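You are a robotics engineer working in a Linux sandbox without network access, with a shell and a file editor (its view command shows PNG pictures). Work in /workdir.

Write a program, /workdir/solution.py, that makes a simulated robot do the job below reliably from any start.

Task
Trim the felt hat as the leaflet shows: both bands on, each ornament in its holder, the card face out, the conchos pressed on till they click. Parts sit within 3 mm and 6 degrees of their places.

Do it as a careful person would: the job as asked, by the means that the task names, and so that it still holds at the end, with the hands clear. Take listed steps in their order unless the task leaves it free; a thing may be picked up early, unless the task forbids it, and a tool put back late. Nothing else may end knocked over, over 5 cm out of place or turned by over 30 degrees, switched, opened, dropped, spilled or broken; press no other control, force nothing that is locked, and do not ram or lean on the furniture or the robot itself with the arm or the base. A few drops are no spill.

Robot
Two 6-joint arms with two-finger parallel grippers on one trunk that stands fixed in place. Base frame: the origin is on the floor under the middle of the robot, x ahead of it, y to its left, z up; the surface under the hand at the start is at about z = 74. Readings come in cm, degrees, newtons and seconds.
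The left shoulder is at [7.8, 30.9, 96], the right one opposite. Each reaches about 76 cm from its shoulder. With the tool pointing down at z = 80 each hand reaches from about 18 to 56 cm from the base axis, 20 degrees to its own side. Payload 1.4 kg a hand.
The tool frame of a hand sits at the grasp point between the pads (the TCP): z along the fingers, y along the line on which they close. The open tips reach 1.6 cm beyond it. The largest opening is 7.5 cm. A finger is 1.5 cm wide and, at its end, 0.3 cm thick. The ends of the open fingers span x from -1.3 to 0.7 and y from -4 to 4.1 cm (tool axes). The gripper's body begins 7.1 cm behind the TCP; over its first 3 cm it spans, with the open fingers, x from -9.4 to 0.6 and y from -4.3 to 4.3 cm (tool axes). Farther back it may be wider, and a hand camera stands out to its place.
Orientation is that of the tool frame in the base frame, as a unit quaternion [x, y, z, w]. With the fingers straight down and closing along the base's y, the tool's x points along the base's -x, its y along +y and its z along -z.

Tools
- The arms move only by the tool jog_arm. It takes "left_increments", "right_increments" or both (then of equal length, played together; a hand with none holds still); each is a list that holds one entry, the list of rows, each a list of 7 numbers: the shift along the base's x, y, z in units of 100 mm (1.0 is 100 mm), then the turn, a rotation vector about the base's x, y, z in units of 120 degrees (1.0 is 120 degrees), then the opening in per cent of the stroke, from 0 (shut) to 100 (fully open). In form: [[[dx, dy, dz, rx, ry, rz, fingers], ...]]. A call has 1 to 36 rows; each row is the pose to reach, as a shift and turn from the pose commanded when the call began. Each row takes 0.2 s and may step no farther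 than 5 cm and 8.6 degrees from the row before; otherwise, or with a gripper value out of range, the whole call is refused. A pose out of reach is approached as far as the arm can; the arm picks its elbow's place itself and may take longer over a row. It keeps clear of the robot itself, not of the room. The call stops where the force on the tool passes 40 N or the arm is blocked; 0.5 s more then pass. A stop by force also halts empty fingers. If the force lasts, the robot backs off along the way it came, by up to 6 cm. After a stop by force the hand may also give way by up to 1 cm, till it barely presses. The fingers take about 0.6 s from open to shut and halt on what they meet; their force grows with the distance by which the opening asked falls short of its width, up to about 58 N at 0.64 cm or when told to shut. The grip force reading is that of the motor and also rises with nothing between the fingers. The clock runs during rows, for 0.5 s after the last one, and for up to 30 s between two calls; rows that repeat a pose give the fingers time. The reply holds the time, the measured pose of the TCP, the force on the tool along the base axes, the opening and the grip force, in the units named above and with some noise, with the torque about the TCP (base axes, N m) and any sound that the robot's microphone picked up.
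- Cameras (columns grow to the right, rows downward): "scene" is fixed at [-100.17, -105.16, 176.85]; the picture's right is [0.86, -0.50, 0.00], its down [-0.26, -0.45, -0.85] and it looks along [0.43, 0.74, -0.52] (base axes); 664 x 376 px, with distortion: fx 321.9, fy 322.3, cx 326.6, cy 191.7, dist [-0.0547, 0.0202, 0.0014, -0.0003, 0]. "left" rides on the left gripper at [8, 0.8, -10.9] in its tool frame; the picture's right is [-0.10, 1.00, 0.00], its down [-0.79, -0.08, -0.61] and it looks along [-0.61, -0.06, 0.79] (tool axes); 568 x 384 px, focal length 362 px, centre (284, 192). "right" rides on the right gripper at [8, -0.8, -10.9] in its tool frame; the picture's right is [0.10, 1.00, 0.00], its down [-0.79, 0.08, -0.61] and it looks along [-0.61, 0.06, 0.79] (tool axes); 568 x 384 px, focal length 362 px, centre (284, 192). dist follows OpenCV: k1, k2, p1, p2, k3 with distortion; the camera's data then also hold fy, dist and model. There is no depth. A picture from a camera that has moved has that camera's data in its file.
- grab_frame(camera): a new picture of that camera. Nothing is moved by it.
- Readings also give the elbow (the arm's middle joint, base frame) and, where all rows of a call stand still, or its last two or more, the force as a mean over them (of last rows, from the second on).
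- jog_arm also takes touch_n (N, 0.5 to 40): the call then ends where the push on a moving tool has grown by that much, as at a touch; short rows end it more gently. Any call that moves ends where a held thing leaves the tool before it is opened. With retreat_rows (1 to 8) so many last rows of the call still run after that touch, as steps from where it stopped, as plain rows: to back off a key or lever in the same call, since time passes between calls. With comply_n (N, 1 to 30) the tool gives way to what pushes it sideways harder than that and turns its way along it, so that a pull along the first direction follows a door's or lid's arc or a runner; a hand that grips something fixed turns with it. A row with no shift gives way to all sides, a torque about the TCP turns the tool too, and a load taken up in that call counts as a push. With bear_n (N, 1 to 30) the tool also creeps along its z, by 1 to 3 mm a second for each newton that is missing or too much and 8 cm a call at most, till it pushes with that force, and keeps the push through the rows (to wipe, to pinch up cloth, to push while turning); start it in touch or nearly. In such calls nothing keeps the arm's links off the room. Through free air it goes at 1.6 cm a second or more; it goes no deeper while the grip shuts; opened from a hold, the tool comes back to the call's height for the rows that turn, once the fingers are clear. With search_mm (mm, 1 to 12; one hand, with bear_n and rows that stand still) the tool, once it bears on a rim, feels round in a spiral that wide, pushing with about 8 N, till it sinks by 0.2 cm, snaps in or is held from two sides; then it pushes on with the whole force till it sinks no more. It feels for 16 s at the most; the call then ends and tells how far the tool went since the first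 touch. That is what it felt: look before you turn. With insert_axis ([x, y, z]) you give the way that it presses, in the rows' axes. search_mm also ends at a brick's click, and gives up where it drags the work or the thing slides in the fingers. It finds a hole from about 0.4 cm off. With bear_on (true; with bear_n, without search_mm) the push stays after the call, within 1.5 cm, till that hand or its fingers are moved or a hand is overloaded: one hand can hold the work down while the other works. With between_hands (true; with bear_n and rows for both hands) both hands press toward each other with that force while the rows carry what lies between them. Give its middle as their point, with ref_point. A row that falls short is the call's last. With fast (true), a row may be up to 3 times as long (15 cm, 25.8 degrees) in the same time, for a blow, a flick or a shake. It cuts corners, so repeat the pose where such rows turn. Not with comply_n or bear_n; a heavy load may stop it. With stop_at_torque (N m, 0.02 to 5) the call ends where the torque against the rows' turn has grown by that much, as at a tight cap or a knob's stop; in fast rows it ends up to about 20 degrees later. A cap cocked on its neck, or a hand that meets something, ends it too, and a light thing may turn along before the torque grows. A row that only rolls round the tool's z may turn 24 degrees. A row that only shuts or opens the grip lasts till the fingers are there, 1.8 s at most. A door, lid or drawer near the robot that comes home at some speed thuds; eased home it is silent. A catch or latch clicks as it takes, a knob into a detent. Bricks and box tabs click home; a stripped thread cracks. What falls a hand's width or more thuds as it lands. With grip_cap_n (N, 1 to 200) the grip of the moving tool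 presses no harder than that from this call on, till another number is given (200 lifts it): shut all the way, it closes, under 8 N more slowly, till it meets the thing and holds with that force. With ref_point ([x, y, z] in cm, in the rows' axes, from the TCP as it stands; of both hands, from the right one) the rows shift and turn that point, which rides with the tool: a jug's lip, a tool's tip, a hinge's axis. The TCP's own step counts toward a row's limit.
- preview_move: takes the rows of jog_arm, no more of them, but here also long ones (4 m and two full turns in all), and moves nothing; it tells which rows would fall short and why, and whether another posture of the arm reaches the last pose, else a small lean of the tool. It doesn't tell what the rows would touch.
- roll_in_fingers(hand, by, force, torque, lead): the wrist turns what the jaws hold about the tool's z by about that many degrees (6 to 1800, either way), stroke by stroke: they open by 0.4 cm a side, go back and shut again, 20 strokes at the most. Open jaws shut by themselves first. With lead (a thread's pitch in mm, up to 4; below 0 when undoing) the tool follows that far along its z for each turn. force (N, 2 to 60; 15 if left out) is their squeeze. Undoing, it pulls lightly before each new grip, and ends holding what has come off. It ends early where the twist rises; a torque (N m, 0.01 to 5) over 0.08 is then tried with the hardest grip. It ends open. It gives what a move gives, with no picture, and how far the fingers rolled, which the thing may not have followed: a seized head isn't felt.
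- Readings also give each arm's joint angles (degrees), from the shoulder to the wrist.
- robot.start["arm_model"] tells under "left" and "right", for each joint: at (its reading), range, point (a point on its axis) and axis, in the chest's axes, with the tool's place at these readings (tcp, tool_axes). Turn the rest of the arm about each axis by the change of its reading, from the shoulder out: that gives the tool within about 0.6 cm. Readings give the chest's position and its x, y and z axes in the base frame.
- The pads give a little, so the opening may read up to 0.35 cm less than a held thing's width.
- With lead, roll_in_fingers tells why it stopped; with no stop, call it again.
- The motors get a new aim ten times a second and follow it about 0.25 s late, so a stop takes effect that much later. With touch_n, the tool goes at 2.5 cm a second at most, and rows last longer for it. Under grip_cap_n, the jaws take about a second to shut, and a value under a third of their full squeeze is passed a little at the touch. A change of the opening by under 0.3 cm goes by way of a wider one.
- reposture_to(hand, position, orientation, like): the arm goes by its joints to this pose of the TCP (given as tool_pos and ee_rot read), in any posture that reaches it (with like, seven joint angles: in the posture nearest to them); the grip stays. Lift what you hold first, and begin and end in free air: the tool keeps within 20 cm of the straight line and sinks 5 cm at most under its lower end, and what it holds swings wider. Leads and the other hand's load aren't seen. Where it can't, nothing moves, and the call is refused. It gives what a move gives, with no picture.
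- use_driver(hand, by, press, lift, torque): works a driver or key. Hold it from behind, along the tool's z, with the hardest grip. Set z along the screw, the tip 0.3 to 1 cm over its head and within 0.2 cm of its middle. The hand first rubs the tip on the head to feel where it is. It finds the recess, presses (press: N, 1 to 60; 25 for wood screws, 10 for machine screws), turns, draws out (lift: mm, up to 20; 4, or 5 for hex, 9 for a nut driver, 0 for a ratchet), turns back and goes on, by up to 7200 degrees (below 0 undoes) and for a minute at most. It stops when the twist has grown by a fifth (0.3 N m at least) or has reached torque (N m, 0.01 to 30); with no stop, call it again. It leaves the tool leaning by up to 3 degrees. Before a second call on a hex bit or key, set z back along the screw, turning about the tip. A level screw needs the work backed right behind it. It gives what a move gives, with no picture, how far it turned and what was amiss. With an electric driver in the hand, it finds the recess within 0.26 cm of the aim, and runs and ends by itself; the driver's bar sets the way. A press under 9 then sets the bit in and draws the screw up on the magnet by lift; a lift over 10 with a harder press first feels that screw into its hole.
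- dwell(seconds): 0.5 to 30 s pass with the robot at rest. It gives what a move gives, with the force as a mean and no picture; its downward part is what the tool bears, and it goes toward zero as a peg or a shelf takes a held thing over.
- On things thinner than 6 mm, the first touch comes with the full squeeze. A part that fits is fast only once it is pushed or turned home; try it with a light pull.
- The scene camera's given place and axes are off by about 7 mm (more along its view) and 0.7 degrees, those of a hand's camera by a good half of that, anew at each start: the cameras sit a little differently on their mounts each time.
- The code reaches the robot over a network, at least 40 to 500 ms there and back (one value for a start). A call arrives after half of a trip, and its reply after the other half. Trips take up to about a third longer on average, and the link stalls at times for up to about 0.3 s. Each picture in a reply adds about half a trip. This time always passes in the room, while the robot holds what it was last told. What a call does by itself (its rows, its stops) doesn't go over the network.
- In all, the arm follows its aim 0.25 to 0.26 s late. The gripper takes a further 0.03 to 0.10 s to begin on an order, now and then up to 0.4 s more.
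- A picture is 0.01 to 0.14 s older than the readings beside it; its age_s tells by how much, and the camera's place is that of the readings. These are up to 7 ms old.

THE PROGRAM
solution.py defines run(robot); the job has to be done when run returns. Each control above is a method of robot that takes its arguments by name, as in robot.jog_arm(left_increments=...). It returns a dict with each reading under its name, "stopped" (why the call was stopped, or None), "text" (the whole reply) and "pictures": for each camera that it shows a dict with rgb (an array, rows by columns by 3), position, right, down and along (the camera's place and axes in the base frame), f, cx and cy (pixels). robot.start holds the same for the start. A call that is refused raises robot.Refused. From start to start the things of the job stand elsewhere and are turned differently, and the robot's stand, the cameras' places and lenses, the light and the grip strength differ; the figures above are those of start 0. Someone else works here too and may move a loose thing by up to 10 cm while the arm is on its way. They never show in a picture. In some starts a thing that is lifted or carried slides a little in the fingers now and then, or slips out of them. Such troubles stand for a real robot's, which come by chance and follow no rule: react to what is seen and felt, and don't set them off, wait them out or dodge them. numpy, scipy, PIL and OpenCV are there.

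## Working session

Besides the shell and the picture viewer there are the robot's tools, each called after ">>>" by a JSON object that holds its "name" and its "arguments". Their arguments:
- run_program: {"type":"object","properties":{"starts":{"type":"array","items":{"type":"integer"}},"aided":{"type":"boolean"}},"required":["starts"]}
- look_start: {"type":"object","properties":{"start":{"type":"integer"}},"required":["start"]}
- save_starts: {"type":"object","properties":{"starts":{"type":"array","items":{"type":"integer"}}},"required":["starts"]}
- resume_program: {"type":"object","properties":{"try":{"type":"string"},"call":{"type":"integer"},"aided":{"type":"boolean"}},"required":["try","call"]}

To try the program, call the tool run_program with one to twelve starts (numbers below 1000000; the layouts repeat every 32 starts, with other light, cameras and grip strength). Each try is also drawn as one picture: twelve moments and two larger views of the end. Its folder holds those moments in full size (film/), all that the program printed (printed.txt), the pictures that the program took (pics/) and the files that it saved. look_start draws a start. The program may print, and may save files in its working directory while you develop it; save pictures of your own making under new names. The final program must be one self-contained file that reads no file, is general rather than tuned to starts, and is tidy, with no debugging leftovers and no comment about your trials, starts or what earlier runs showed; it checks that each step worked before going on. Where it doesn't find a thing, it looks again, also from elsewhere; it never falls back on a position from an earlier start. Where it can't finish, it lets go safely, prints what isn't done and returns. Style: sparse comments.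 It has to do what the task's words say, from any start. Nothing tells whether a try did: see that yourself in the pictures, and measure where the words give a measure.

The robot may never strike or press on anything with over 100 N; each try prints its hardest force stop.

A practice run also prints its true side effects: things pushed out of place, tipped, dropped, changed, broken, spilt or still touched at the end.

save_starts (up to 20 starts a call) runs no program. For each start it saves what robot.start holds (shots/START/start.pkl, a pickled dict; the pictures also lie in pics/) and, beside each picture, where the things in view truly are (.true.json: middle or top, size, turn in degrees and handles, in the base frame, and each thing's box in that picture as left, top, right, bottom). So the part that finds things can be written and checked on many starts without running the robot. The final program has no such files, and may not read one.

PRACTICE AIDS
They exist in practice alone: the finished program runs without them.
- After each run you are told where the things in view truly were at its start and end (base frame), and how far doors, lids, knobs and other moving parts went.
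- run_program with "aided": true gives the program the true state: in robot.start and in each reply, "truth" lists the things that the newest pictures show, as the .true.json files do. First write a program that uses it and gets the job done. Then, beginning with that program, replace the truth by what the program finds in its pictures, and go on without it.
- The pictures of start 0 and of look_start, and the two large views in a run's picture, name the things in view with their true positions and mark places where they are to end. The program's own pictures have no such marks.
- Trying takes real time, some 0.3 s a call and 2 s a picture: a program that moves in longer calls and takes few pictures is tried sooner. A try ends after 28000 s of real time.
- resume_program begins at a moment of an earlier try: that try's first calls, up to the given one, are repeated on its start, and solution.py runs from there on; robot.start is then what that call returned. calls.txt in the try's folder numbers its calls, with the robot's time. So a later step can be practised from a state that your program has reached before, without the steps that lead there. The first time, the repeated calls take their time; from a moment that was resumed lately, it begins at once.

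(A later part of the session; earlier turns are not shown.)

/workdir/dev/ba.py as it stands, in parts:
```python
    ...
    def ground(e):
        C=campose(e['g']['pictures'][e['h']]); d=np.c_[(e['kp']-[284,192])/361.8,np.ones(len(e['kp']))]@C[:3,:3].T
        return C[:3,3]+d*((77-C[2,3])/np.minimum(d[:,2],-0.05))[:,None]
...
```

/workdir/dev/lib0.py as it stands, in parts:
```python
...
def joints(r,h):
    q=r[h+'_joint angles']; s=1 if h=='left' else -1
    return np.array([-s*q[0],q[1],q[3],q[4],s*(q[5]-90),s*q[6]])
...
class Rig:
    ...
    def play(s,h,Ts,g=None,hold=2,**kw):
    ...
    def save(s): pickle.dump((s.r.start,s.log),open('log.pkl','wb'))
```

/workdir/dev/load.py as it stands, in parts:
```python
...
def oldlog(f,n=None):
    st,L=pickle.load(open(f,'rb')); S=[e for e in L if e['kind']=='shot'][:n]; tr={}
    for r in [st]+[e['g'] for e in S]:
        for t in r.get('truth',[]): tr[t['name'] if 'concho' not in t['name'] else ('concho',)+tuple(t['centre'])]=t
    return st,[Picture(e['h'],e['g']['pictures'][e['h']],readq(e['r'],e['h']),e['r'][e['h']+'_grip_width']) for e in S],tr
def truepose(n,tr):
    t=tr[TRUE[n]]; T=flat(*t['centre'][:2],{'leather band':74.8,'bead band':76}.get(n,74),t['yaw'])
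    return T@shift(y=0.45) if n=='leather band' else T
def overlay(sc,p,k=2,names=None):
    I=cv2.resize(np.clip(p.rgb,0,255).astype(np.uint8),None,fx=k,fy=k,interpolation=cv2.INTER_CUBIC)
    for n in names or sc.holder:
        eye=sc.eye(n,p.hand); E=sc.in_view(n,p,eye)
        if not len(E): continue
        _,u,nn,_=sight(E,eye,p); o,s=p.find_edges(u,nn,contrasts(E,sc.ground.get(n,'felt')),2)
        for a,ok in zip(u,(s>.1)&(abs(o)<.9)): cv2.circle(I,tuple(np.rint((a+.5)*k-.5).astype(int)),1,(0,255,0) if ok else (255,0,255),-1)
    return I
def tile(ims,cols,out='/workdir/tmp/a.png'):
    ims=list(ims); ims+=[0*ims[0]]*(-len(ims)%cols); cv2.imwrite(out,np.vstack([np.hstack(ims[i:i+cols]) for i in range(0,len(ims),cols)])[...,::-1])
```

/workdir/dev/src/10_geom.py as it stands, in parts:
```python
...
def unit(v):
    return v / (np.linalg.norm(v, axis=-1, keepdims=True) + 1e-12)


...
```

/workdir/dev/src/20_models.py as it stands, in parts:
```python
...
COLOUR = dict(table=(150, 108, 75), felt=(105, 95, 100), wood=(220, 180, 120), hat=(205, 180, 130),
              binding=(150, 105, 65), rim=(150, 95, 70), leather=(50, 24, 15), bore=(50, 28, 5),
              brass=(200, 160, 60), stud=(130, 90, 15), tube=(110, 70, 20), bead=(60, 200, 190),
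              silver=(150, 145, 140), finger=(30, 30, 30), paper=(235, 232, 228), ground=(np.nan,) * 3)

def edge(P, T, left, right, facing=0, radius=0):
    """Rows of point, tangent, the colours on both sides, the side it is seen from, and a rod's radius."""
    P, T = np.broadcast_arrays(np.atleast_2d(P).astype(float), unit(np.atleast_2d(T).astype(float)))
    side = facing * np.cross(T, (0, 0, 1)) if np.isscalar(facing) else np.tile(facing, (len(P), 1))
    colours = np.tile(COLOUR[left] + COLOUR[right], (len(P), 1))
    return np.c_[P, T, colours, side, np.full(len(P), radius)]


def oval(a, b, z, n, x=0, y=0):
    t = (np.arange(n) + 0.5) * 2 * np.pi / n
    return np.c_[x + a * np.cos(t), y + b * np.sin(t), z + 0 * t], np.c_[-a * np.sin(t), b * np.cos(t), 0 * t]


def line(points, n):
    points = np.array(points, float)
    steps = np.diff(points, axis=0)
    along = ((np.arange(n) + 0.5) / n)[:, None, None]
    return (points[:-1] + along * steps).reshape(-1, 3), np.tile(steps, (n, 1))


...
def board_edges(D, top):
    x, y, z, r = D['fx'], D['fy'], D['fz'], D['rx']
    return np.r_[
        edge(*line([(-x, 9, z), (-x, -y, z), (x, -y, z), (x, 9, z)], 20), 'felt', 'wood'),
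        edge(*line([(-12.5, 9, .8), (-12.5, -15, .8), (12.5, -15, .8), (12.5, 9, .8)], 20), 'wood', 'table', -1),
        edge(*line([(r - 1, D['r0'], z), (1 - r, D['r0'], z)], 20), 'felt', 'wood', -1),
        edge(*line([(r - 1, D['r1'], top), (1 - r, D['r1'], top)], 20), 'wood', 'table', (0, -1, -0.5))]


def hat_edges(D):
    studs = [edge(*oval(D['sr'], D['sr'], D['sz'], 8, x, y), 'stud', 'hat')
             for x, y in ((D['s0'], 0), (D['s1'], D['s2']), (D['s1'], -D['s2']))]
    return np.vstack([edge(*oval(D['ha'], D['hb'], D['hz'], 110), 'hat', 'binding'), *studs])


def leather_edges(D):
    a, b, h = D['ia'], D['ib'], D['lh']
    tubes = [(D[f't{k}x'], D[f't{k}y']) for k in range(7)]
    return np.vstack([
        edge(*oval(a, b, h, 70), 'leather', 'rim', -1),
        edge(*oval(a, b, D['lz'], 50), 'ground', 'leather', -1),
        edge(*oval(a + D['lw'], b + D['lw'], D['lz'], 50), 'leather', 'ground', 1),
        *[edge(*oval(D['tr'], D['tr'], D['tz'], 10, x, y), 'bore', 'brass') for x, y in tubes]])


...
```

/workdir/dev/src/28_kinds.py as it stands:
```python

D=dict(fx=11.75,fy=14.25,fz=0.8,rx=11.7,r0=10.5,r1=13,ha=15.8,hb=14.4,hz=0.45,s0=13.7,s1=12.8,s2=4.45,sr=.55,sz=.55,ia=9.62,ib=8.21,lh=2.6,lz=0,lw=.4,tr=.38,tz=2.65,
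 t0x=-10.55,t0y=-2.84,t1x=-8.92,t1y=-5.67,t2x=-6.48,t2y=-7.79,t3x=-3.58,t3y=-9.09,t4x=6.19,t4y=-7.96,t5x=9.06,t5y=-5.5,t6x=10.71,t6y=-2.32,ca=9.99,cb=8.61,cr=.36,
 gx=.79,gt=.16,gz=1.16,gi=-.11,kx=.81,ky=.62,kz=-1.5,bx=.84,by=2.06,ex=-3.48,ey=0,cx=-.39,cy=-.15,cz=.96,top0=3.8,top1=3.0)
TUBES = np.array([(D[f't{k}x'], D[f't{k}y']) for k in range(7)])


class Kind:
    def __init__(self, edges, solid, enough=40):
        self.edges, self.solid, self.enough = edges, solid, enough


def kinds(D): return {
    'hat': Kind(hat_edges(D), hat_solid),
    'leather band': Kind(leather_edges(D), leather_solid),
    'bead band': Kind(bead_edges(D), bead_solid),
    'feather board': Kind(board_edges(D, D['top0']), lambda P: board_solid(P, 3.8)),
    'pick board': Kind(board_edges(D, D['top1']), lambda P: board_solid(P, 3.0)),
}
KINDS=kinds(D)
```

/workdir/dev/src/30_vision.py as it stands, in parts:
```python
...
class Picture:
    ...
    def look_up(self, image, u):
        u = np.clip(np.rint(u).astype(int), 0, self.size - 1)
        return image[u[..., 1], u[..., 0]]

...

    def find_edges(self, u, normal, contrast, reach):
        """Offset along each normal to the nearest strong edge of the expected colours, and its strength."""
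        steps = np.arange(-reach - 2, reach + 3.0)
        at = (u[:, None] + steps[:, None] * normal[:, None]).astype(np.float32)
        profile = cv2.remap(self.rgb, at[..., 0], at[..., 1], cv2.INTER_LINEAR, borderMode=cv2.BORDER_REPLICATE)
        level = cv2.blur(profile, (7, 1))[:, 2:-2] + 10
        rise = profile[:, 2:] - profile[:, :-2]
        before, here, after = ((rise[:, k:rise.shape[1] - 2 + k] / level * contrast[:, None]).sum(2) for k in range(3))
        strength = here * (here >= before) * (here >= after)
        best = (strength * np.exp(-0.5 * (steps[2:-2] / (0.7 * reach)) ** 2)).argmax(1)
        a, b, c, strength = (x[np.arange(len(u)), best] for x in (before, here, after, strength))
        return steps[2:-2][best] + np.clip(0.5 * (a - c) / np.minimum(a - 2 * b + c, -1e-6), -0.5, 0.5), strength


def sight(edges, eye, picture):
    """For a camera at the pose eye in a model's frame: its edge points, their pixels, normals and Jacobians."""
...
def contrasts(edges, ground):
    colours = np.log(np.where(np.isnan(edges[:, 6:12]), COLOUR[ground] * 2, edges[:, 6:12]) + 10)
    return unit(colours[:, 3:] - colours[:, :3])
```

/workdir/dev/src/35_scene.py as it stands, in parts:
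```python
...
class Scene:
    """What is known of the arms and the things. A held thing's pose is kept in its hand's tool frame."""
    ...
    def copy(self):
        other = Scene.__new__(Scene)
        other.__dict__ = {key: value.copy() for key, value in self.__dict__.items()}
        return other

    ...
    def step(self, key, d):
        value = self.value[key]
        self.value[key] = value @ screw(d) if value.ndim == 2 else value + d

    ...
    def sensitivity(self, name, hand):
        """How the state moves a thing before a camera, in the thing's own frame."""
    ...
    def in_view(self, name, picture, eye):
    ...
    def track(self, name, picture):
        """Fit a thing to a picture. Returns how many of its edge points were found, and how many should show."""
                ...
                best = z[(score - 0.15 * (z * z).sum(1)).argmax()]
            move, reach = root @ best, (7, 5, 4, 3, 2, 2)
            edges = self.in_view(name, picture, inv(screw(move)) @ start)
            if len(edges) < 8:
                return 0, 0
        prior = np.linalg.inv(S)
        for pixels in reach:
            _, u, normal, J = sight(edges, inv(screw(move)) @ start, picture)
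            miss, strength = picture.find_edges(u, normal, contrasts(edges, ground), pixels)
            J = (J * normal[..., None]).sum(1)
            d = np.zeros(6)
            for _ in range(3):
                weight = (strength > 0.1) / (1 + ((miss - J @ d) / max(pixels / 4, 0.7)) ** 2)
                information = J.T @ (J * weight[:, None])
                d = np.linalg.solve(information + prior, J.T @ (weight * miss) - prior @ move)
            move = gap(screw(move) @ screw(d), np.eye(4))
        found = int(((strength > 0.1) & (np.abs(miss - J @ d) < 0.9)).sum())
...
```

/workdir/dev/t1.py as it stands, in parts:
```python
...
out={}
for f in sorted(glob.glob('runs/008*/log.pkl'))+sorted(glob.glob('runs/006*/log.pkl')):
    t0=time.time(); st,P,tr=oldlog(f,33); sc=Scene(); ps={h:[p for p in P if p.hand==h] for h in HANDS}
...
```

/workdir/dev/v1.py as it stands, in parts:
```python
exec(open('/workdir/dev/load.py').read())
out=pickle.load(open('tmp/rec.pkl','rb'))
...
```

View /workdir/tmp/a.png

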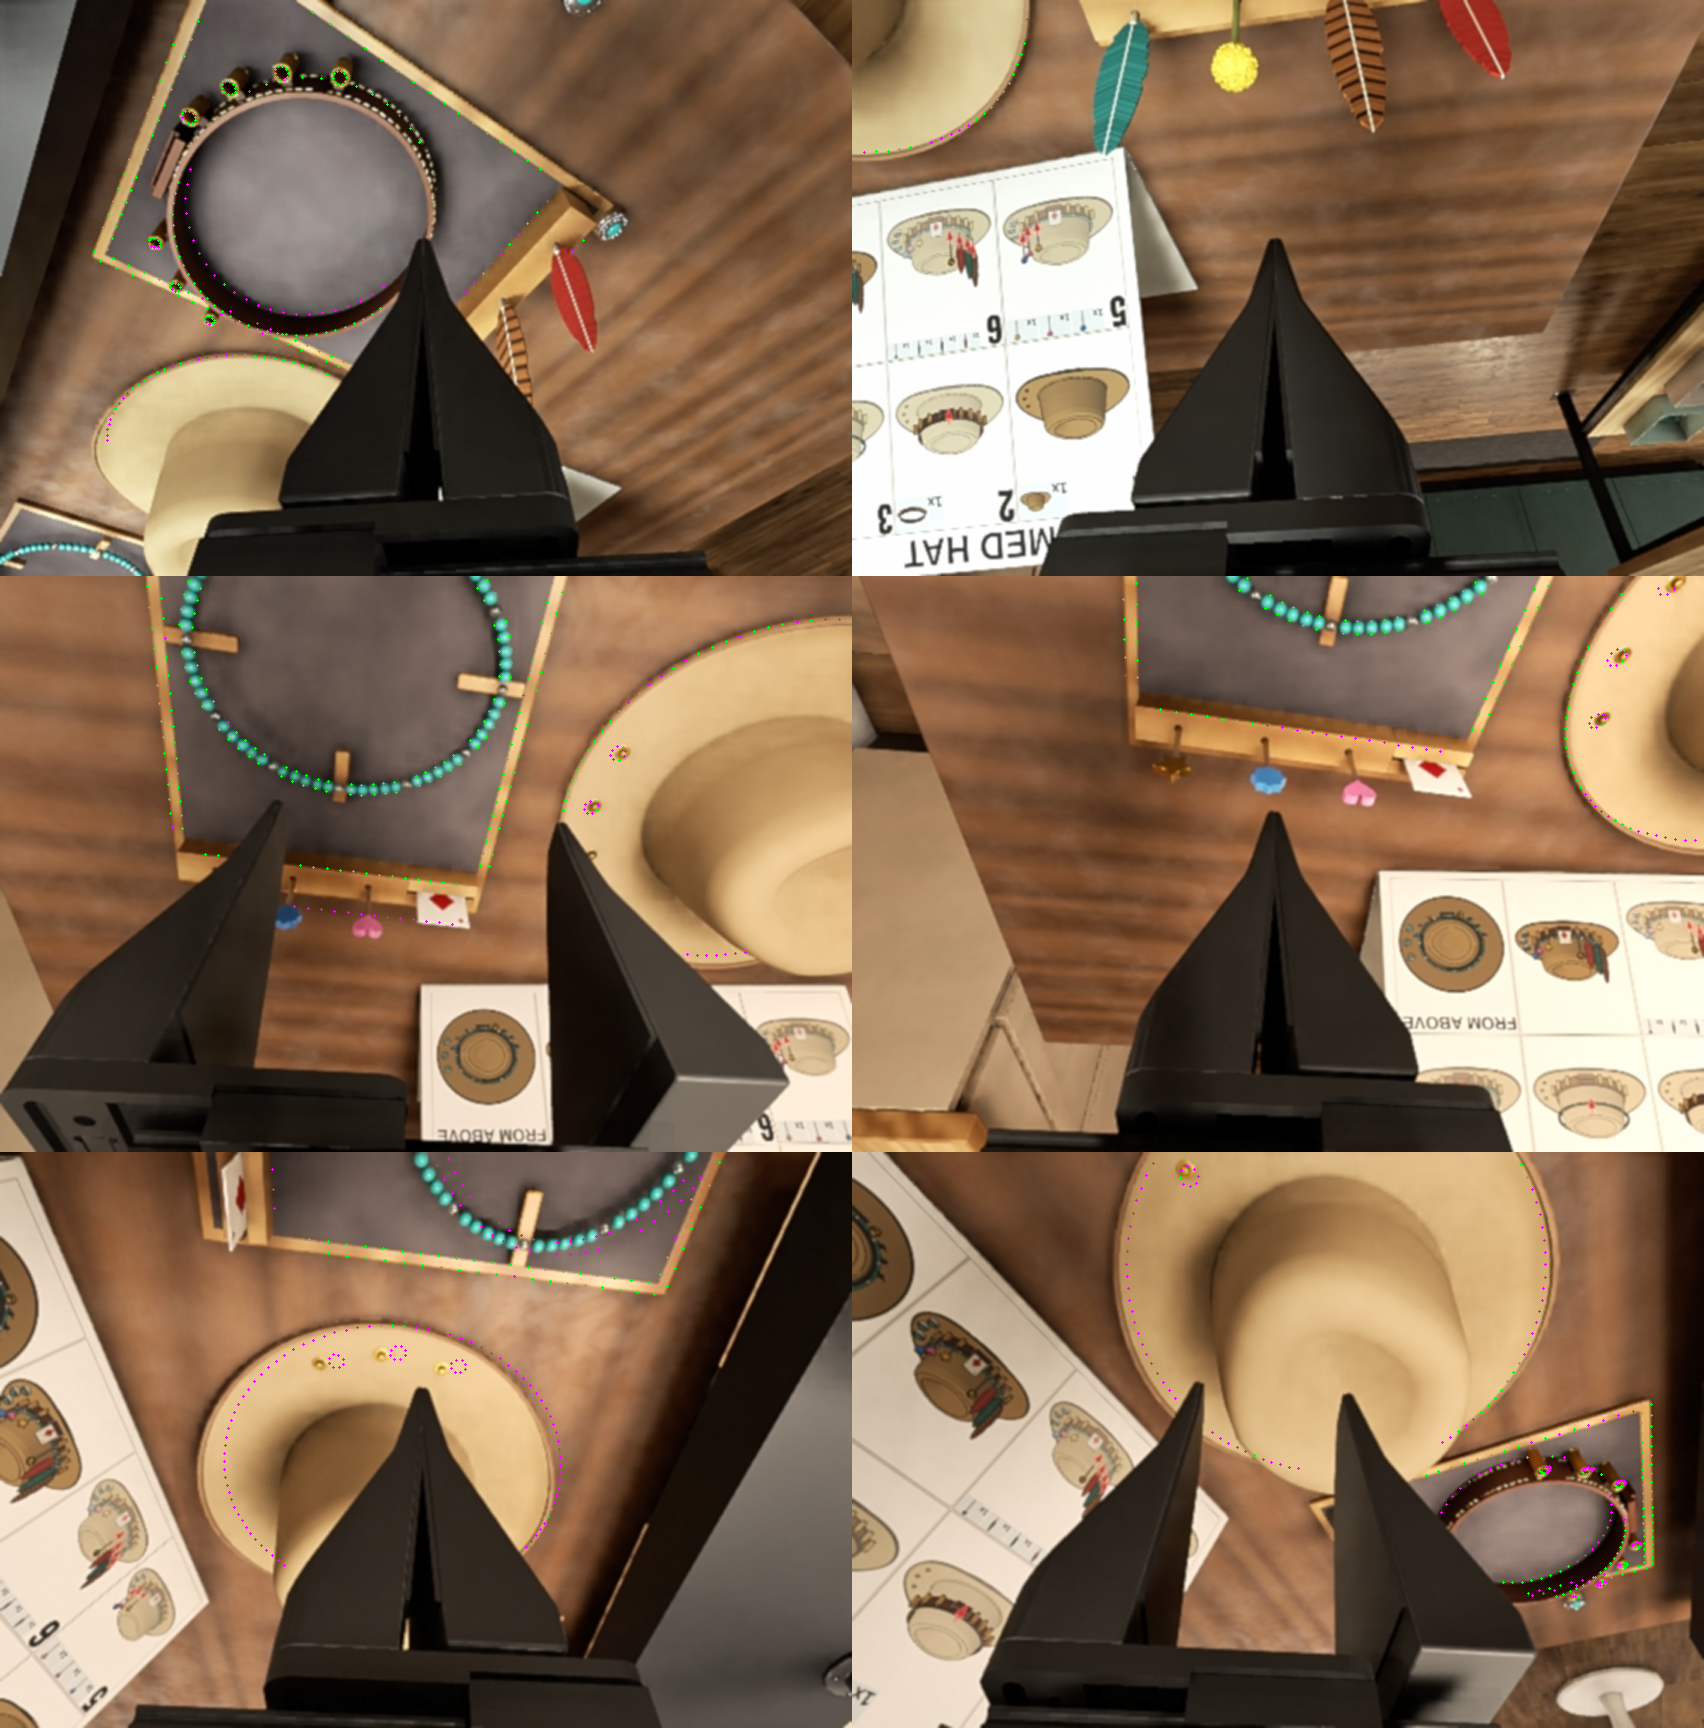

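```bash
cd /workdir; rm tmp/rec.pkl; python - <<'EOF'
import re
s=open('dev/src/20_models.py').read()
s=s.replace("""        edge(*line([(r - 1, D['r0'], z), (1 - r, D['r0'], z)], 20), 'felt', 'wood', -1),
""","""        edge(*line([(r - 1, D['r0'], z), (1 - r, D['r0'], z)], 20), 'felt', 'shade', -1),
        edge(*line([(r - 1, D['r0'], top), (1 - r, D['r0'], top)], 10), 'shade', 'wood', -1),
""")
s=s.replace("silver=(150","shade=(120, 85, 35), silver=(150")
s=s.replace("""        edge(*oval(a, b, D['lz'], 50), 'ground', 'leather', -1),
        edge(*oval(a + D['lw'], b + D['lw'], D['lz'], 50), 'leather', 'ground', 1),
""","""        edge(*oval(a, b, h, 50), 'ground', 'rim', 1),
        edge(*oval(a + D['lw'], b + D['lw'], h, 50), 'rim', 'ground', -1),
""")
open('dev/src/20_models.py','w').write(s)
s=open('dev/src/28_kinds.py').read()
s=s.replace("ha=15.8,hb=14.4,hz=0.45","ha=15.95,hb=14.5,hz=0.35")
open('dev/src/28_kinds.py','w').write(s)
EOF
cat > dev/batch.py <<'EOF'
# batch fit of dims; data = list of dict(sc=Scene with priors, pics=[Picture], names per picture)
def batch(data,keys,iters=6,sig=0.5,report=True):
    global KINDS
    Dp=dict(D); nk=len(keys)
    for d in data:
        d['prior']=d['sc'].copy(); sc=d['sc']; d['play']=[]
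        for rep in range(2):
            for p in d['pics']:
                p.count={n:sc.track(n,p) for n in ['fingers']*(rep==0 and p.fing)+[n for n in sc.holder if n in getattr(p,'names',sc.holder)]}; p.play=sc.value[p.hand,'play']; p.slopes={}
    for it in range(iters):
        H=np.eye(nk)/sig**2; g=np.array([D[k]-Dp[k] for k in keys])/sig**2; stat={}; KINDS=kinds(D); KD=[kinds({**D,k:D[k]+.01}) for k in keys]
        for d in data:
            sc=d['sc']; pr=d['prior']; N=len(sc.cov); n=N+6*len(d['pics']); A=np.zeros((n,n)); b=np.zeros(n); B=np.zeros((n,nk))
            A[:N,:N]=np.linalg.inv(pr.cov+1e-10*np.eye(N)); x=np.zeros(N)
            for k,sl in sc.slot.items():
                v,v0=sc.value[k],pr.value[k]; x[sl]=gap(inv(v0)@v,np.eye(4)) if v.ndim==2 else v-v0
            b[:N]=A[:N,:N]@x
            for i,p in enumerate(d['pics']):
                sl=slice(N+6*i,N+6*i+6); A[sl,sl]+=np.diag(1/PLAY**2); b[sl]+=p.play/PLAY**2
                sc.joints[p.hand]=p.q; sc.value[p.hand,'play']=p.play; ps=sc.slot[p.hand,'play']
                for nm in ['fingers']*p.fing+[n for n in sc.holder if n in getattr(p,'names',sc.holder)]:
                    eye=sc.eye(nm,p.hand); E=sc.in_view(nm,p,eye)
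                    if len(E)<6: continue
                    P,u,nn,J=sight(E,eye,p); R=4 if it<iters-3 else 2
                    o,s=p.find_edges(u,nn,contrasts(E,sc.ground.get(nm,'felt')),R); Jn=(J*nn[...,None]).sum(1)
                    S=np.zeros((6,n)); S[:,:N]=sc.sensitivity(nm,p.hand); S[:,sl]=S[:,ps]; S[:,ps]=0
                    w=(s>.1)/(1+(o/max(.6,R/4))**2); A+=S.T@(Jn.T@(Jn*w[:,None]))@S; b-=S.T@(Jn.T@(w*o))
                    if nm=='fingers': continue
                    EE=KINDS[nm].edges; idx=np.abs(EE[None,:,[0,1,2,3,4,5,12,13]]-E[:,None,[0,1,2,3,4,5,12,13]]).sum(2).argmin(1); ww=unit(np.cross(P-eye[:3,3],E[:,3:6]))
                    Jd=np.array([(((K[nm].edges[idx,:3]-E[:,:3])+(K[nm].edges[idx,15:]-E[:,15:])*ww)*Jn[:,:3]).sum(1)/.01 for K in KD]).T
                    B+=S.T@(Jn.T@(Jd*w[:,None])); H+=Jd.T@(Jd*w[:,None]); g-=Jd.T@(w*o)
                    if it==iters-1:
                        cl=p.look_up(p.rgb,u-1.5*nn); cr=p.look_up(p.rgb,u+1.5*nn); name={v:k for k,v in COLOUR.items()}
                        for e,a,c,l,r in zip(E,o,s,cl,cr): stat.setdefault((nm,name.get(tuple(e[6:9]),'gr'),name.get(tuple(e[9:12]),'gr')),[]).append(np.r_[a,c,l,r])
            Ai=np.linalg.inv(A); H-=B.T@Ai@B; g-=B.T@Ai@b; d['s']=Ai,b,B,N
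        dd=-np.linalg.solve(H,g)
        for k,x in zip(keys,dd): D[k]+=float(x)
        for d in data:
            Ai,b,B,N=d.pop('s'); x=-Ai@(b+B@dd)
            for k,sl in d['sc'].slot.items(): d['sc'].step(k,x[sl])
            for i,p in enumerate(d['pics']): p.play=p.play+x[N+6*i:N+6*i+6]
        print(it,np.abs(dd).max(),flush=True)
    KINDS=kinds(D); print(','.join(f'{k}={D[k]:.2f}' for k in keys))
    for k,v in stat.items():
        v=np.array(v); ok=(v[:,1]>.1)&(abs(v[:,0])<.9); print(k,len(v),'found %.2f bias %.2f sd %.2f str %.2f'%(ok.mean(),v[ok,0].mean(),v[ok,0].std(),np.median(v[:,1])),np.median(v[:,2:],0).astype(int))
    for h in HANDS: print(h,'play sd',np.array([p.play for d in data for p in d['pics'] if p.hand==h]).std(0),'offset sd',np.array([d['sc'].value[h,'offset'] for d in data]).std(0),'mean',np.array([d['sc'].value[h,'offset'] for d in data]).mean(0))
def show(d,i,k=2,names=None):
    p=d['pics'][i]; d['sc'].joints[p.hand]=p.q; d['sc'].value[p.hand,'play']=p.play; return overlay(d['sc'],p,k,names)
EOF
cat > dev/b1.py <<'EOF'
exec(open('/workdir/dev/load.py').read()); exec(open('/workdir/dev/batch.py').read())
data=[]
for f in sorted(glob.glob('runs/008*/log.pkl'))[:8]+sorted(glob.glob('runs/006*/log.pkl')):
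    st,P,tr=oldlog(f,33); sc=Scene()
    for n in KINDS: sc.put(n,truepose(n,tr),(.04,.04,.01,.02,.02,.3),'table' if n=='hat' else 'felt')
    if '006' in f: sc.ground['hat']='table'
    for i,p in enumerate(P): p.fing=sum(q.hand==p.hand for q in P[:i])<3
    data.append(dict(sc=sc,pics=P,f=f))
batch(data,'fx fy fz r0 r1 top0 top1 ha hb hz s0 s1 s2 sr sz ia ib lh lw tr tz ca cb cr'.split()+[f't{k}{c}' for k in range(7) for c in 'xy'],7)
d=data[3]; tile([show(d,i,1.5) for i in (1,8,11,12)],2)
np.save('tmp/play.npy',np.array([np.r_[k,p.hand=='left',p.q,p.play,sum(c[0] for n,c in p.count.items() if n!='fingers')] for k,d in enumerate(data) for p in d['pics']]))
EOF
export OMP_NUM_THREADS=1 OPENBLAS_NUM_THREADS=1; time timeout 570 python dev/b1.py
```

```text
0 0.1632880570013366
1 0.05212958272541666
2 0.032424219643612084
3 0.02377381679077766
4 0.011871157231177598
5 0.005163658566279618
6 0.004262337149160137
fx=11.73,fy=14.26,fz=0.85,r0=10.56,r1=13.02,top0=3.81,top1=3.02,ha=16.19,hb=14.72,hz=0.53,s0=13.78,s1=12.87,s2=4.42,sr=0.49,sz=0.56,ia=9.53,ib=8.16,lh=2.86,lw=0.38,tr=0.35,tz=2.76,ca=9.98,cb=8.62,cr=0.34,t0x=-10.50,t0y=-2.82,t1x=-8.87,t1y=-5.64,t2x=-6.43,t2y=-7.76,t3x=-3.54,t3y=-9.06,t4x=6.17,t4y=-7.93,t5x=9.02,t5y=-5.48,t6x=10.66,t6y=-2.30
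('hat', 'hat', 'binding') 8303 found 0.59 bias 0.02 sd 0.43 str 0.54 [193 165 127 144 109  80]
('hat', 'stud', 'hat') 1926 found 0.71 bias 0.02 sd 0.43 str 0.86 [153 116  54 211 190 148]
('leather band', 'leather', 'rim') 2451 found 0.95 bias 0.01 sd 0.22 str 1.80 [ 38  15   7 152 111  92]
('leather band', 'gr', 'rim') 825 found 0.72 bias -0.13 sd 0.37 str 0.14 [ 95  81  81 163 124 106]
('leather band', 'rim', 'gr') 1770 found 0.65 bias 0.04 sd 0.29 str 0.16 [151 110  91 103  88  84]
('leather band', 'bore', 'brass') 3861 found 0.85 bias -0.06 sd 0.36 str 1.94 [ 54  26   2 159 132  84]
('feather board', 'felt', 'wood') 3201 found 0.90 bias -0.05 sd 0.26 str 0.64 [120 106  98 208 180 134]
('feather board', 'wood', 'table') 2724 found 0.84 bias -0.07 sd 0.27 str 0.64 [199 163 114 131  96  70]
('feather board', 'felt', 'shade') 1595 found 0.79 bias -0.03 sd 0.40 str 0.28 [ 84  73  70 106  75  44]
('feather board', 'shade', 'wood') 753 found 0.90 bias 0.08 sd 0.27 str 1.02 [117  74  35 194 153 101]
('pick board', 'felt', 'wood') 2543 found 0.92 bias 0.03 sd 0.28 str 0.55 [128 115 110 215 183 142]
('pick board', 'felt', 'shade') 1340 found 0.85 bias -0.01 sd 0.36 str 0.32 [ 88  77  75 107  76  47]
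('pick board', 'shade', 'wood') 632 found 0.97 bias -0.07 sd 0.24 str 0.99 [123  84  43 210 174 123]
('bead band', 'bead', 'gr') 5474 found 0.92 bias -0.02 sd 0.31 str 0.56 [ 99 202 200  80  91  91]
('pick board', 'wood', 'table') 2287 found 0.83 bias -0.19 sd 0.33 str 0.52 [216 181 133 155 118  89]
left play sd [0.08 0.13 0.09 0.16 0.21 0.16] offset sd [0.78 1.42 1.29 1.5  1.47 1.65] mean [-0.12 -0.77  0.33 -0.3  -0.14  0.77]
right play sd [0.1  0.11 0.09 0.19 0.36 0.16] offset sd [1.01 1.13 1.04 1.45 1.87 2.04] mean [ 0.16  0.17 -0.23  0.41 -0.31  0.24]
real	1m58.220s
user	1m57.596s
sys	0m0.556s
```

View /workdir/tmp/a.png

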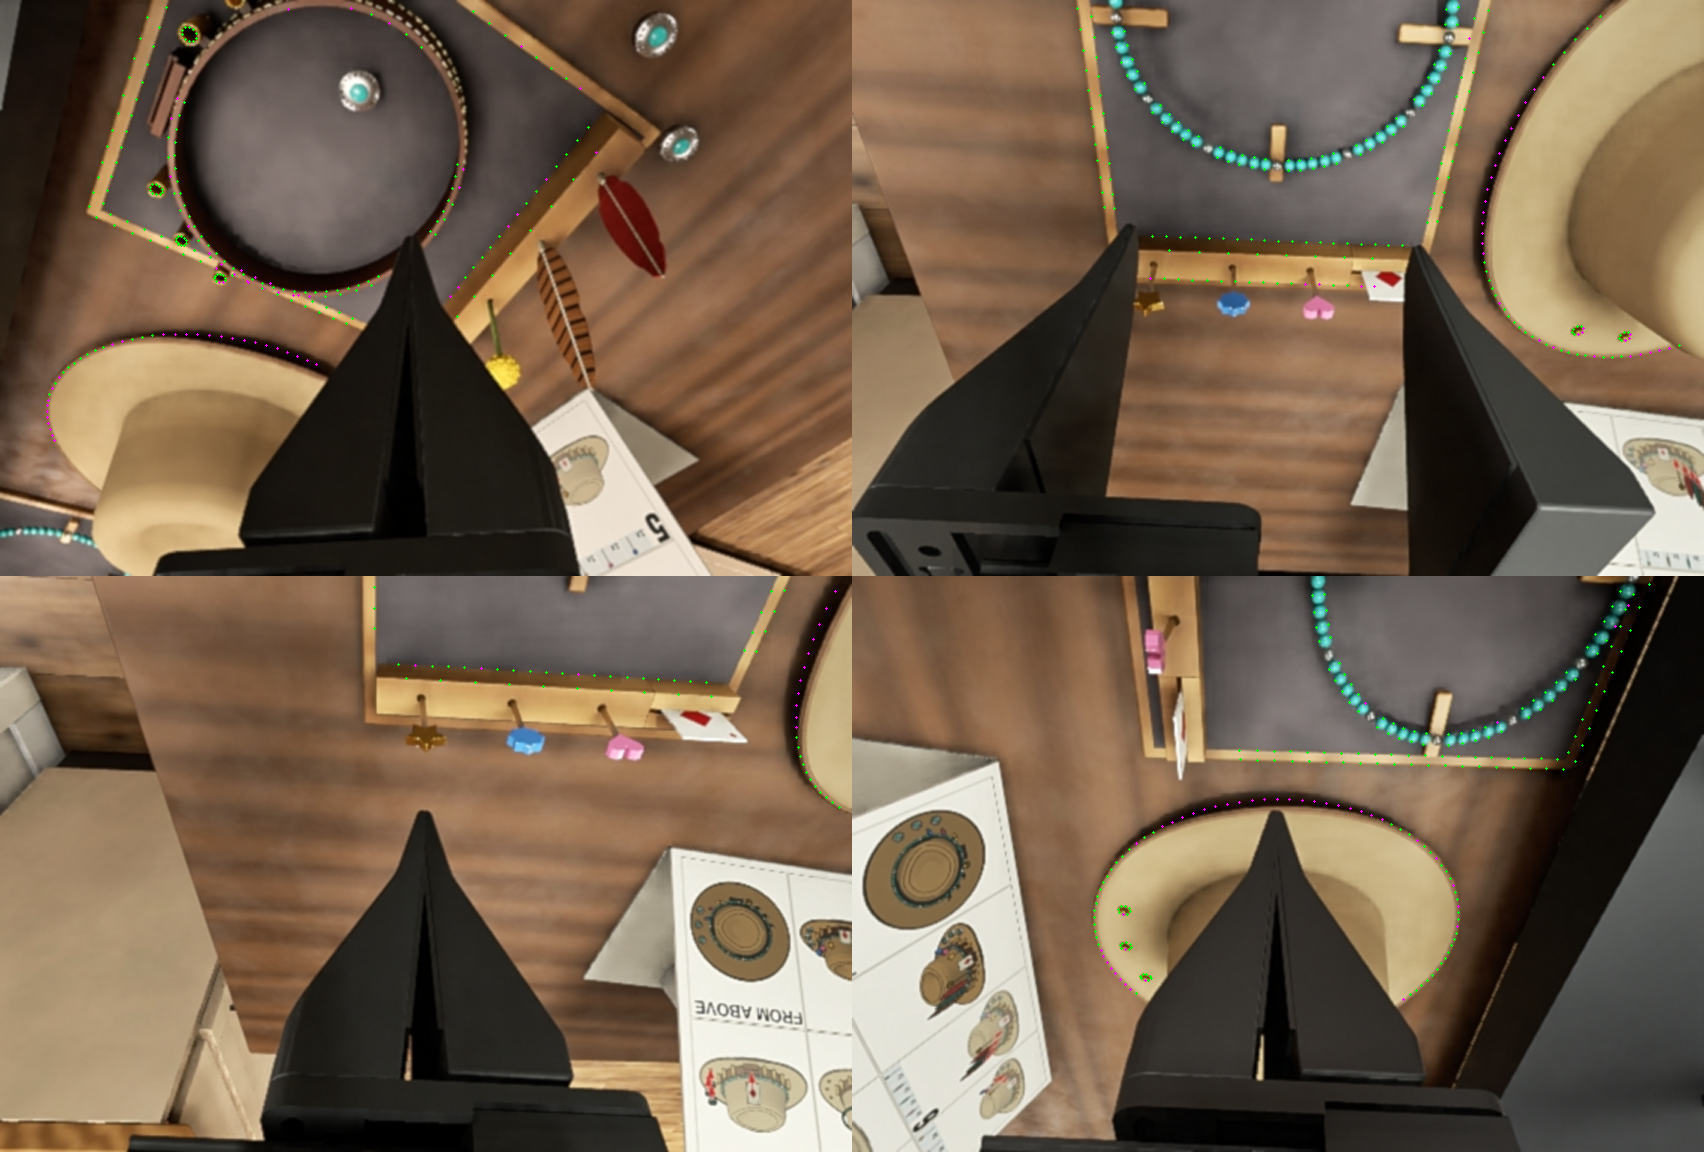

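```bash
cd /workdir; python - <<'EOF'
exec(open('/workdir/dev/load.py').read())
ims=[]
def crop(f,i,x,y,w=80):
    st,P,tr=oldlog(f,33); L=pickle.load(open(f,'rb'))[1]; e=[e for e in L if e['kind']=='shot'][i]
    ims.append(cv2.resize(e['g']['pictures'][e['h']]['rgb'][y:y+w,x:x+w],(420,420),interpolation=cv2.INTER_CUBIC))
crop('runs/008_start11/log.pkl',12,150,190); crop('runs/008_start11/log.pkl',12,220,130); crop('runs/008_start11/log.pkl',8,430,170); crop('runs/008_start11/log.pkl',1,400,0)
crop('runs/006_start30/log.pkl',32,100,80); crop('runs/006_start30/log.pkl',32,180,75); crop('runs/006_start2/log.pkl',32,180,75); crop('runs/006_start30/log.pkl',12,25,0)
tile(ims,4)
EOF
```

```text
(no output)
```

View /workdir/tmp/a.png

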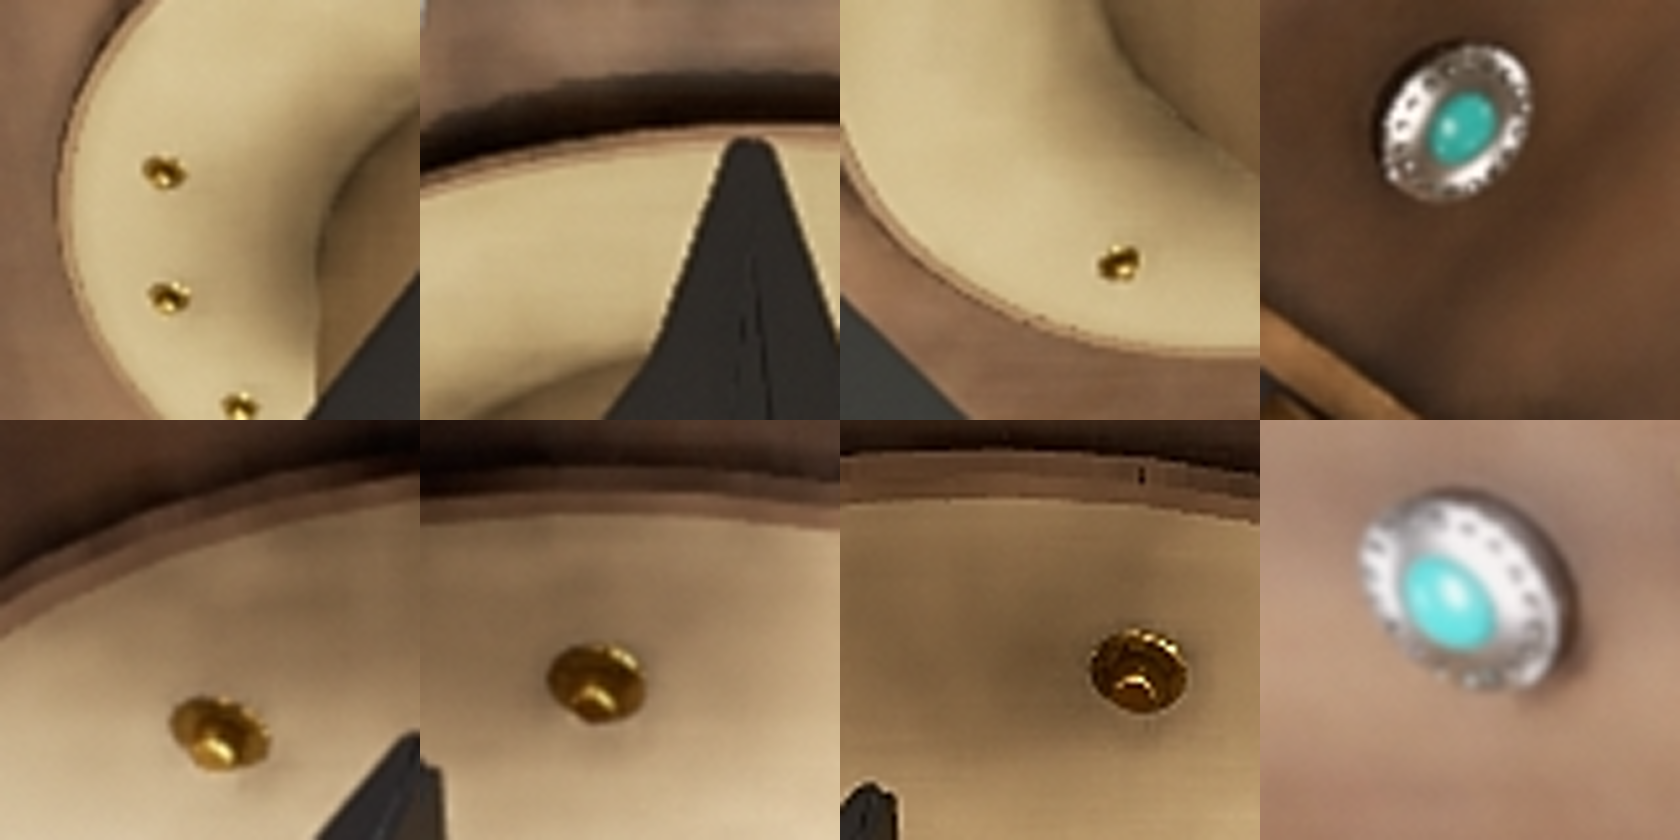

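```bash
cd /workdir; python - <<'EOF'
s=open('dev/src/20_models.py').read()
s=s.replace("""    return np.vstack([edge(*oval(D['ha'], D['hb'], D['hz'], 110), 'hat', 'binding'), *studs])
""","""    P, T = oval(D['ha'], D['hb'], D['hz'], 110)
    y = np.abs(P[:, 1]) / D['hb']
    P[:, 2] += D['h2'] * y ** 2 + D['h4'] * y ** 4 + D['h1'] * P[:, 0] / 16
    P[:, :2] *= 1 + (D['hq'] * y ** 2 * (1 - y ** 2))[:, None] / 4
    return np.vstack([edge(P, np.roll(P, -1, 0) - np.roll(P, 1, 0), 'hat', 'binding'), *studs])
""")
open('dev/src/20_models.py','w').write(s)
s=open('dev/src/28_kinds.py').read()
s=s.replace("TUBES =","D.update(h2=0,h4=0,h1=0,hq=0,fx=11.73,fy=14.26,fz=0.85,r0=10.56,r1=13.02,top0=3.81,top1=3.02,s0=13.78,s1=12.87,s2=4.42,sr=0.49,sz=0.56,ia=9.53,ib=8.16,lh=2.86,lw=0.38,tr=0.35,tz=2.76,ca=9.98,cb=8.62,cr=0.34,t0x=-10.50,t0y=-2.82,t1x=-8.87,t1y=-5.64,t2x=-6.43,t2y=-7.76,t3x=-3.54,t3y=-9.06,t4x=6.17,t4y=-7.93,t5x=9.02,t5y=-5.48,t6x=10.66,t6y=-2.30)\nTUBES =")
open('dev/src/28_kinds.py','w').write(s)
s=open('dev/src/30_vision.py').read()
s=s.replace("contrast, reach):","contrast, reach, floor=0):").replace("        level = cv2.blur","        profile = np.maximum(profile, floor * profile.max(1, keepdims=True))\n        level = cv2.blur")
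open('dev/src/30_vision.py','w').write(s)
s=open('dev/src/35_scene.py').read()
s=s.replace("contrasts(edges, ground), pixels)","contrasts(edges, ground), pixels, 0.65 * (name == 'hat'))")
open('dev/src/35_scene.py','w').write(s)
s=open('dev/batch.py').read().replace("'felt')),R)","'felt')),R,.65*(nm=='hat'))").replace("EE[None,:,[0,1,2,3,4,5,12,13]]-E[:,None,[0,1,2,3,4,5,12,13]]","np.nan_to_num(EE)[None]-np.nan_to_num(E)[:,None]"); open('dev/batch.py','w').write(s)
s=open('dev/load.py').read().replace("'felt')),2)","'felt')),2,.65*(n=='hat'))"); open('dev/load.py','w').write(s)
s=open('dev/b1.py').read().replace("'fx fy","'h1 h2 h4 hq fx fy").replace("'xy'],7)","'xy'],10)").replace("(1,8,11,12)","(1,12)"); open('dev/b1.py','w').write(s)
EOF
export OMP_NUM_THREADS=1 OPENBLAS_NUM_THREADS=1; time timeout 570 python dev/b1.py | grep -v board
```

```text
0 0.3325465360035739
1 0.3368613915952327
2 0.21441455920008112
3 0.13321115554339386
4 0.09591433971010763
5 0.07861834938363733
6 0.06772924403608305
7 0.06339816281448424
8 0.05297136868464121
9 0.039136802542900265
h1=-0.03,h2=0.08,h4=1.27,hq=0.05,fx=11.72,fy=14.25,fz=0.86,r0=10.56,r1=13.01,top0=3.82,top1=3.03,ha=15.97,hb=14.41,hz=0.46,s0=13.83,s1=12.91,s2=4.44,sr=0.56,sz=0.55,ia=9.52,ib=8.16,lh=2.87,lw=0.38,tr=0.35,tz=2.77,ca=9.97,cb=8.61,cr=0.33,t0x=-10.49,t0y=-2.84,t1x=-8.86,t1y=-5.66,t2x=-6.41,t2y=-7.77,t3x=-3.52,t3y=-9.06,t4x=6.18,t4y=-7.92,t5x=9.02,t5y=-5.47,t6x=10.66,t6y=-2.29
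('hat', 'hat', 'binding') 8219 found 0.85 bias -0.02 sd 0.34 str 0.38 [210 188 150 171 138 105]
('hat', 'stud', 'hat') 1921 found 0.81 bias 0.03 sd 0.38 str 0.46 [163 128  66 212 193 156]
('leather band', 'leather', 'rim') 2446 found 1.00 bias 0.01 sd 0.19 str 1.82 [ 38  14   6 154 113  93]
('leather band', 'gr', 'rim') 825 found 0.76 bias -0.10 sd 0.35 str 0.14 [ 95  83  82 163 125 107]
('leather band', 'rim', 'gr') 1760 found 0.68 bias 0.04 sd 0.29 str 0.16 [153 112  92 102  88  84]
('leather band', 'bore', 'brass') 3860 found 0.91 bias -0.06 sd 0.34 str 2.03 [ 52  24   1 162 135  86]
('bead band', 'bead', 'gr') 5480 found 0.92 bias -0.02 sd 0.31 str 0.56 [ 99 202 199  80  91  91]
left play sd [0.09 0.16 0.09 0.15 0.18 0.18] offset sd [0.83 1.22 1.12 1.44 1.51 1.87] mean [-0.11 -0.73  0.35 -0.4  -0.14  0.68]
right play sd [0.12 0.11 0.09 0.17 0.37 0.19] offset sd [0.95 1.12 1.09 1.52 1.84 2.19] mean [-0.01  0.1  -0.21  0.39 -0.24  0.36]
real	2m24.339s
user	2m23.123s
sys	0m0.997s
```

View /workdir/tmp/a.png

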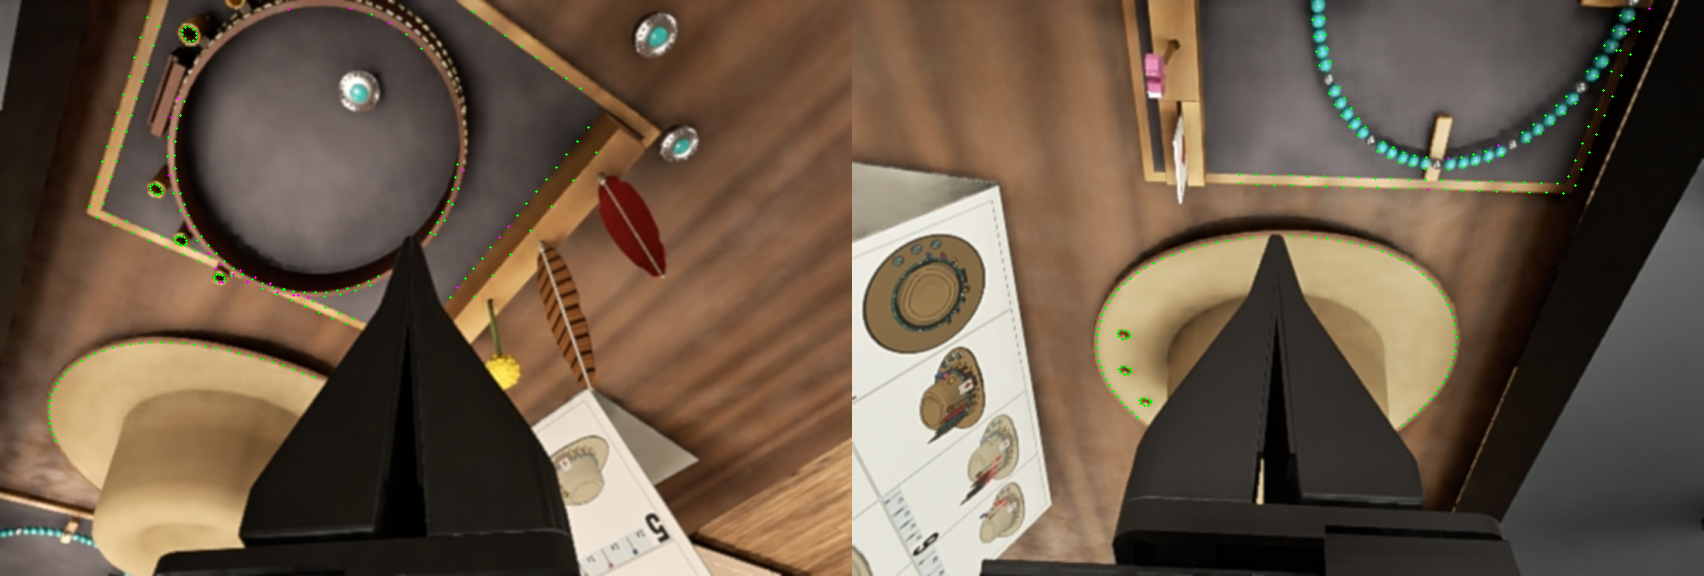

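```bash
cd /workdir; python - <<'EOF'
s=open('dev/src/20_models.py').read()
s=s.replace("D['h2'] * y ** 2 + D['h4'] * y ** 4 + D['h1'] * P[:, 0] / 16","D['h2'] * y ** 2 + D['h4'] * y ** 4 + D['h1'] * y ** 8")
open('dev/src/20_models.py','w').write(s)
s=open('dev/src/28_kinds.py').read()
s=s.replace("TUBES =","D.update(h1=0.3,h2=0,h4=1.2,ha=15.95,hb=14.38,hz=0.46,s0=13.83,s1=12.91,s2=4.44,sr=0.56,sz=0.55)\nTUBES =")
open('dev/src/28_kinds.py','w').write(s)
EOF
export OMP_NUM_THREADS=1 OPENBLAS_NUM_THREADS=1; time timeout 570 python dev/b1.py | grep -v board | tail -12 | cut -c1-420; python - <<'EOF'
import numpy as np
np.set_printoptions(precision=2,suppress=True,linewidth=200)
A=np.load('/workdir/tmp/play.npy'); A=A[A[:,-1]>100]
for h in (1,0):
    B=A[A[:,1]==h]
    for lo in range(-120,120,30):
        m=(B[:,7]>=lo)&(B[:,7]<lo+30)
        if m.sum(): print(h,lo,m.sum(),B[m,8:14].mean(0),B[m,8:14].std(0))
EOF
```

```text
8 0.009379342663612272
9 0.004407769084209435
h1=0.11,h2=0.12,h4=1.15,hq=0.05,fx=11.72,fy=14.25,fz=0.86,r0=10.56,r1=13.01,top0=3.82,top1=3.02,ha=15.97,hb=14.41,hz=0.46,s0=13.83,s1=12.92,s2=4.44,sr=0.56,sz=0.56,ia=9.52,ib=8.16,lh=2.87,lw=0.38,tr=0.35,tz=2.76,ca=9.97,cb=8.61,cr=0.33,t0x=-10.49,t0y=-2.84,t1x=-8.86,t1y=-5.66,t2x=-6.41,t2y=-7.77,t3x=-3.52,t3y=-9.06,t4x=6.18,t4y=-7.92,t5x=9.02,t5y=-5.47,t6x=10.66,t6y=-2.29
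('hat', 'hat', 'binding') 8215 found 0.87 bias -0.00 sd 0.33 str 0.38 [210 188 150 171 138 105]
('hat', 'stud', 'hat') 1919 found 0.81 bias 0.03 sd 0.37 str 0.46 [162 128  66 212 193 156]
('leather band', 'leather', 'rim') 2443 found 1.00 bias 0.01 sd 0.19 str 1.83 [ 38  14   6 154 113  93]
('leather band', 'gr', 'rim') 825 found 0.77 bias -0.11 sd 0.34 str 0.14 [ 95  83  82 163 125 107]
('leather band', 'rim', 'gr') 1761 found 0.68 bias 0.04 sd 0.29 str 0.16 [153 112  92 102  88  84]
('leather band', 'bore', 'brass') 3863 found 0.91 bias -0.06 sd 0.34 str 2.03 [ 52  24   1 163 135  86]
('bead band', 'bead', 'gr') 5472 found 0.92 bias -0.02 sd 0.31 str 0.56 [ 99 202 200  80  91  91]
left play sd [0.09 0.16 0.09 0.15 0.18 0.17] offset sd [0.83 1.23 1.13 1.44 1.51 1.86] mean [-0.11 -0.74  0.37 -0.41 -0.14  0.69]
right play sd [0.13 0.12 0.09 0.17 0.36 0.18] offset sd [0.98 1.17 1.14 1.54 1.84 2.06] mean [ 0.02  0.11 -0.18  0.36 -0.23  0.32]
1 -120 8 [ 0.01 -0.07 -0.02 -0.02 -0.04 -0.23] [0.06 0.04 0.03 0.07 0.13 0.12]
1 -90 3 [-0.01 -0.11 -0.1  -0.06 -0.15 -0.2 ] [0.05 0.03 0.04 0.09 0.19 0.08]
1 -60 12 [ 0.01  0.01 -0.01  0.02  0.   -0.06] [0.09 0.12 0.06 0.12 0.15 0.2 ]
1 -30 21 [ 0.02  0.    0.01 -0.03  0.07 -0.02] [0.1  0.21 0.13 0.17 0.18 0.17]
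1 0 19 [-0.04  0.05  0.   -0.04 -0.01  0.05] [0.08 0.2  0.12 0.16 0.19 0.09]
1 30 3 [-0.01 -0.03  0.    0.02 -0.1   0.18] [0.03 0.08 0.05 0.03 0.13 0.08]
1 60 11 [ 0.03 -0.13 -0.07  0.04 -0.04  0.15] [0.03 0.11 0.06 0.12 0.13 0.16]
1 90 3 [-0.14 -0.   -0.02 -0.12 -0.24  0.05] [0.02 0.04 0.05 0.07 0.1  0.05]
0 -90 10 [ 0.03 -0.01  0.01 -0.01  0.02 -0.17] [0.08 0.07 0.03 0.08 0.15 0.12]
0 -60 5 [ 0.04 -0.02  0.   -0.05 -0.02 -0.04] [0.1  0.08 0.07 0.11 0.18 0.25]
0 -30 13 [ 0.    0.07  0.05 -0.15 -0.19 -0.04] [0.11 0.09 0.08 0.18 0.38 0.09]
0 0 21 [-0.   -0.06 -0.03  0.06  0.2  -0.04] [0.13 0.09 0.08 0.19 0.24 0.1 ]
0 30 13 [ 0.06  0.02  0.04  0.04 -0.26  0.23] [0.13 0.08 0.05 0.17 0.24 0.16]
0 60 17 [ 0.01  0.02 -0.02 -0.02  0.26  0.08] [0.14 0.09 0.1  0.16 0.4  0.22]
0 90 3 [-0.04 -0.02 -0.08 -0.    0.37  0.02] [0.2  0.03 0.13 0.16 0.31 0.09]
real	2m23.669s
user	2m22.633s
sys	0m0.967s
```

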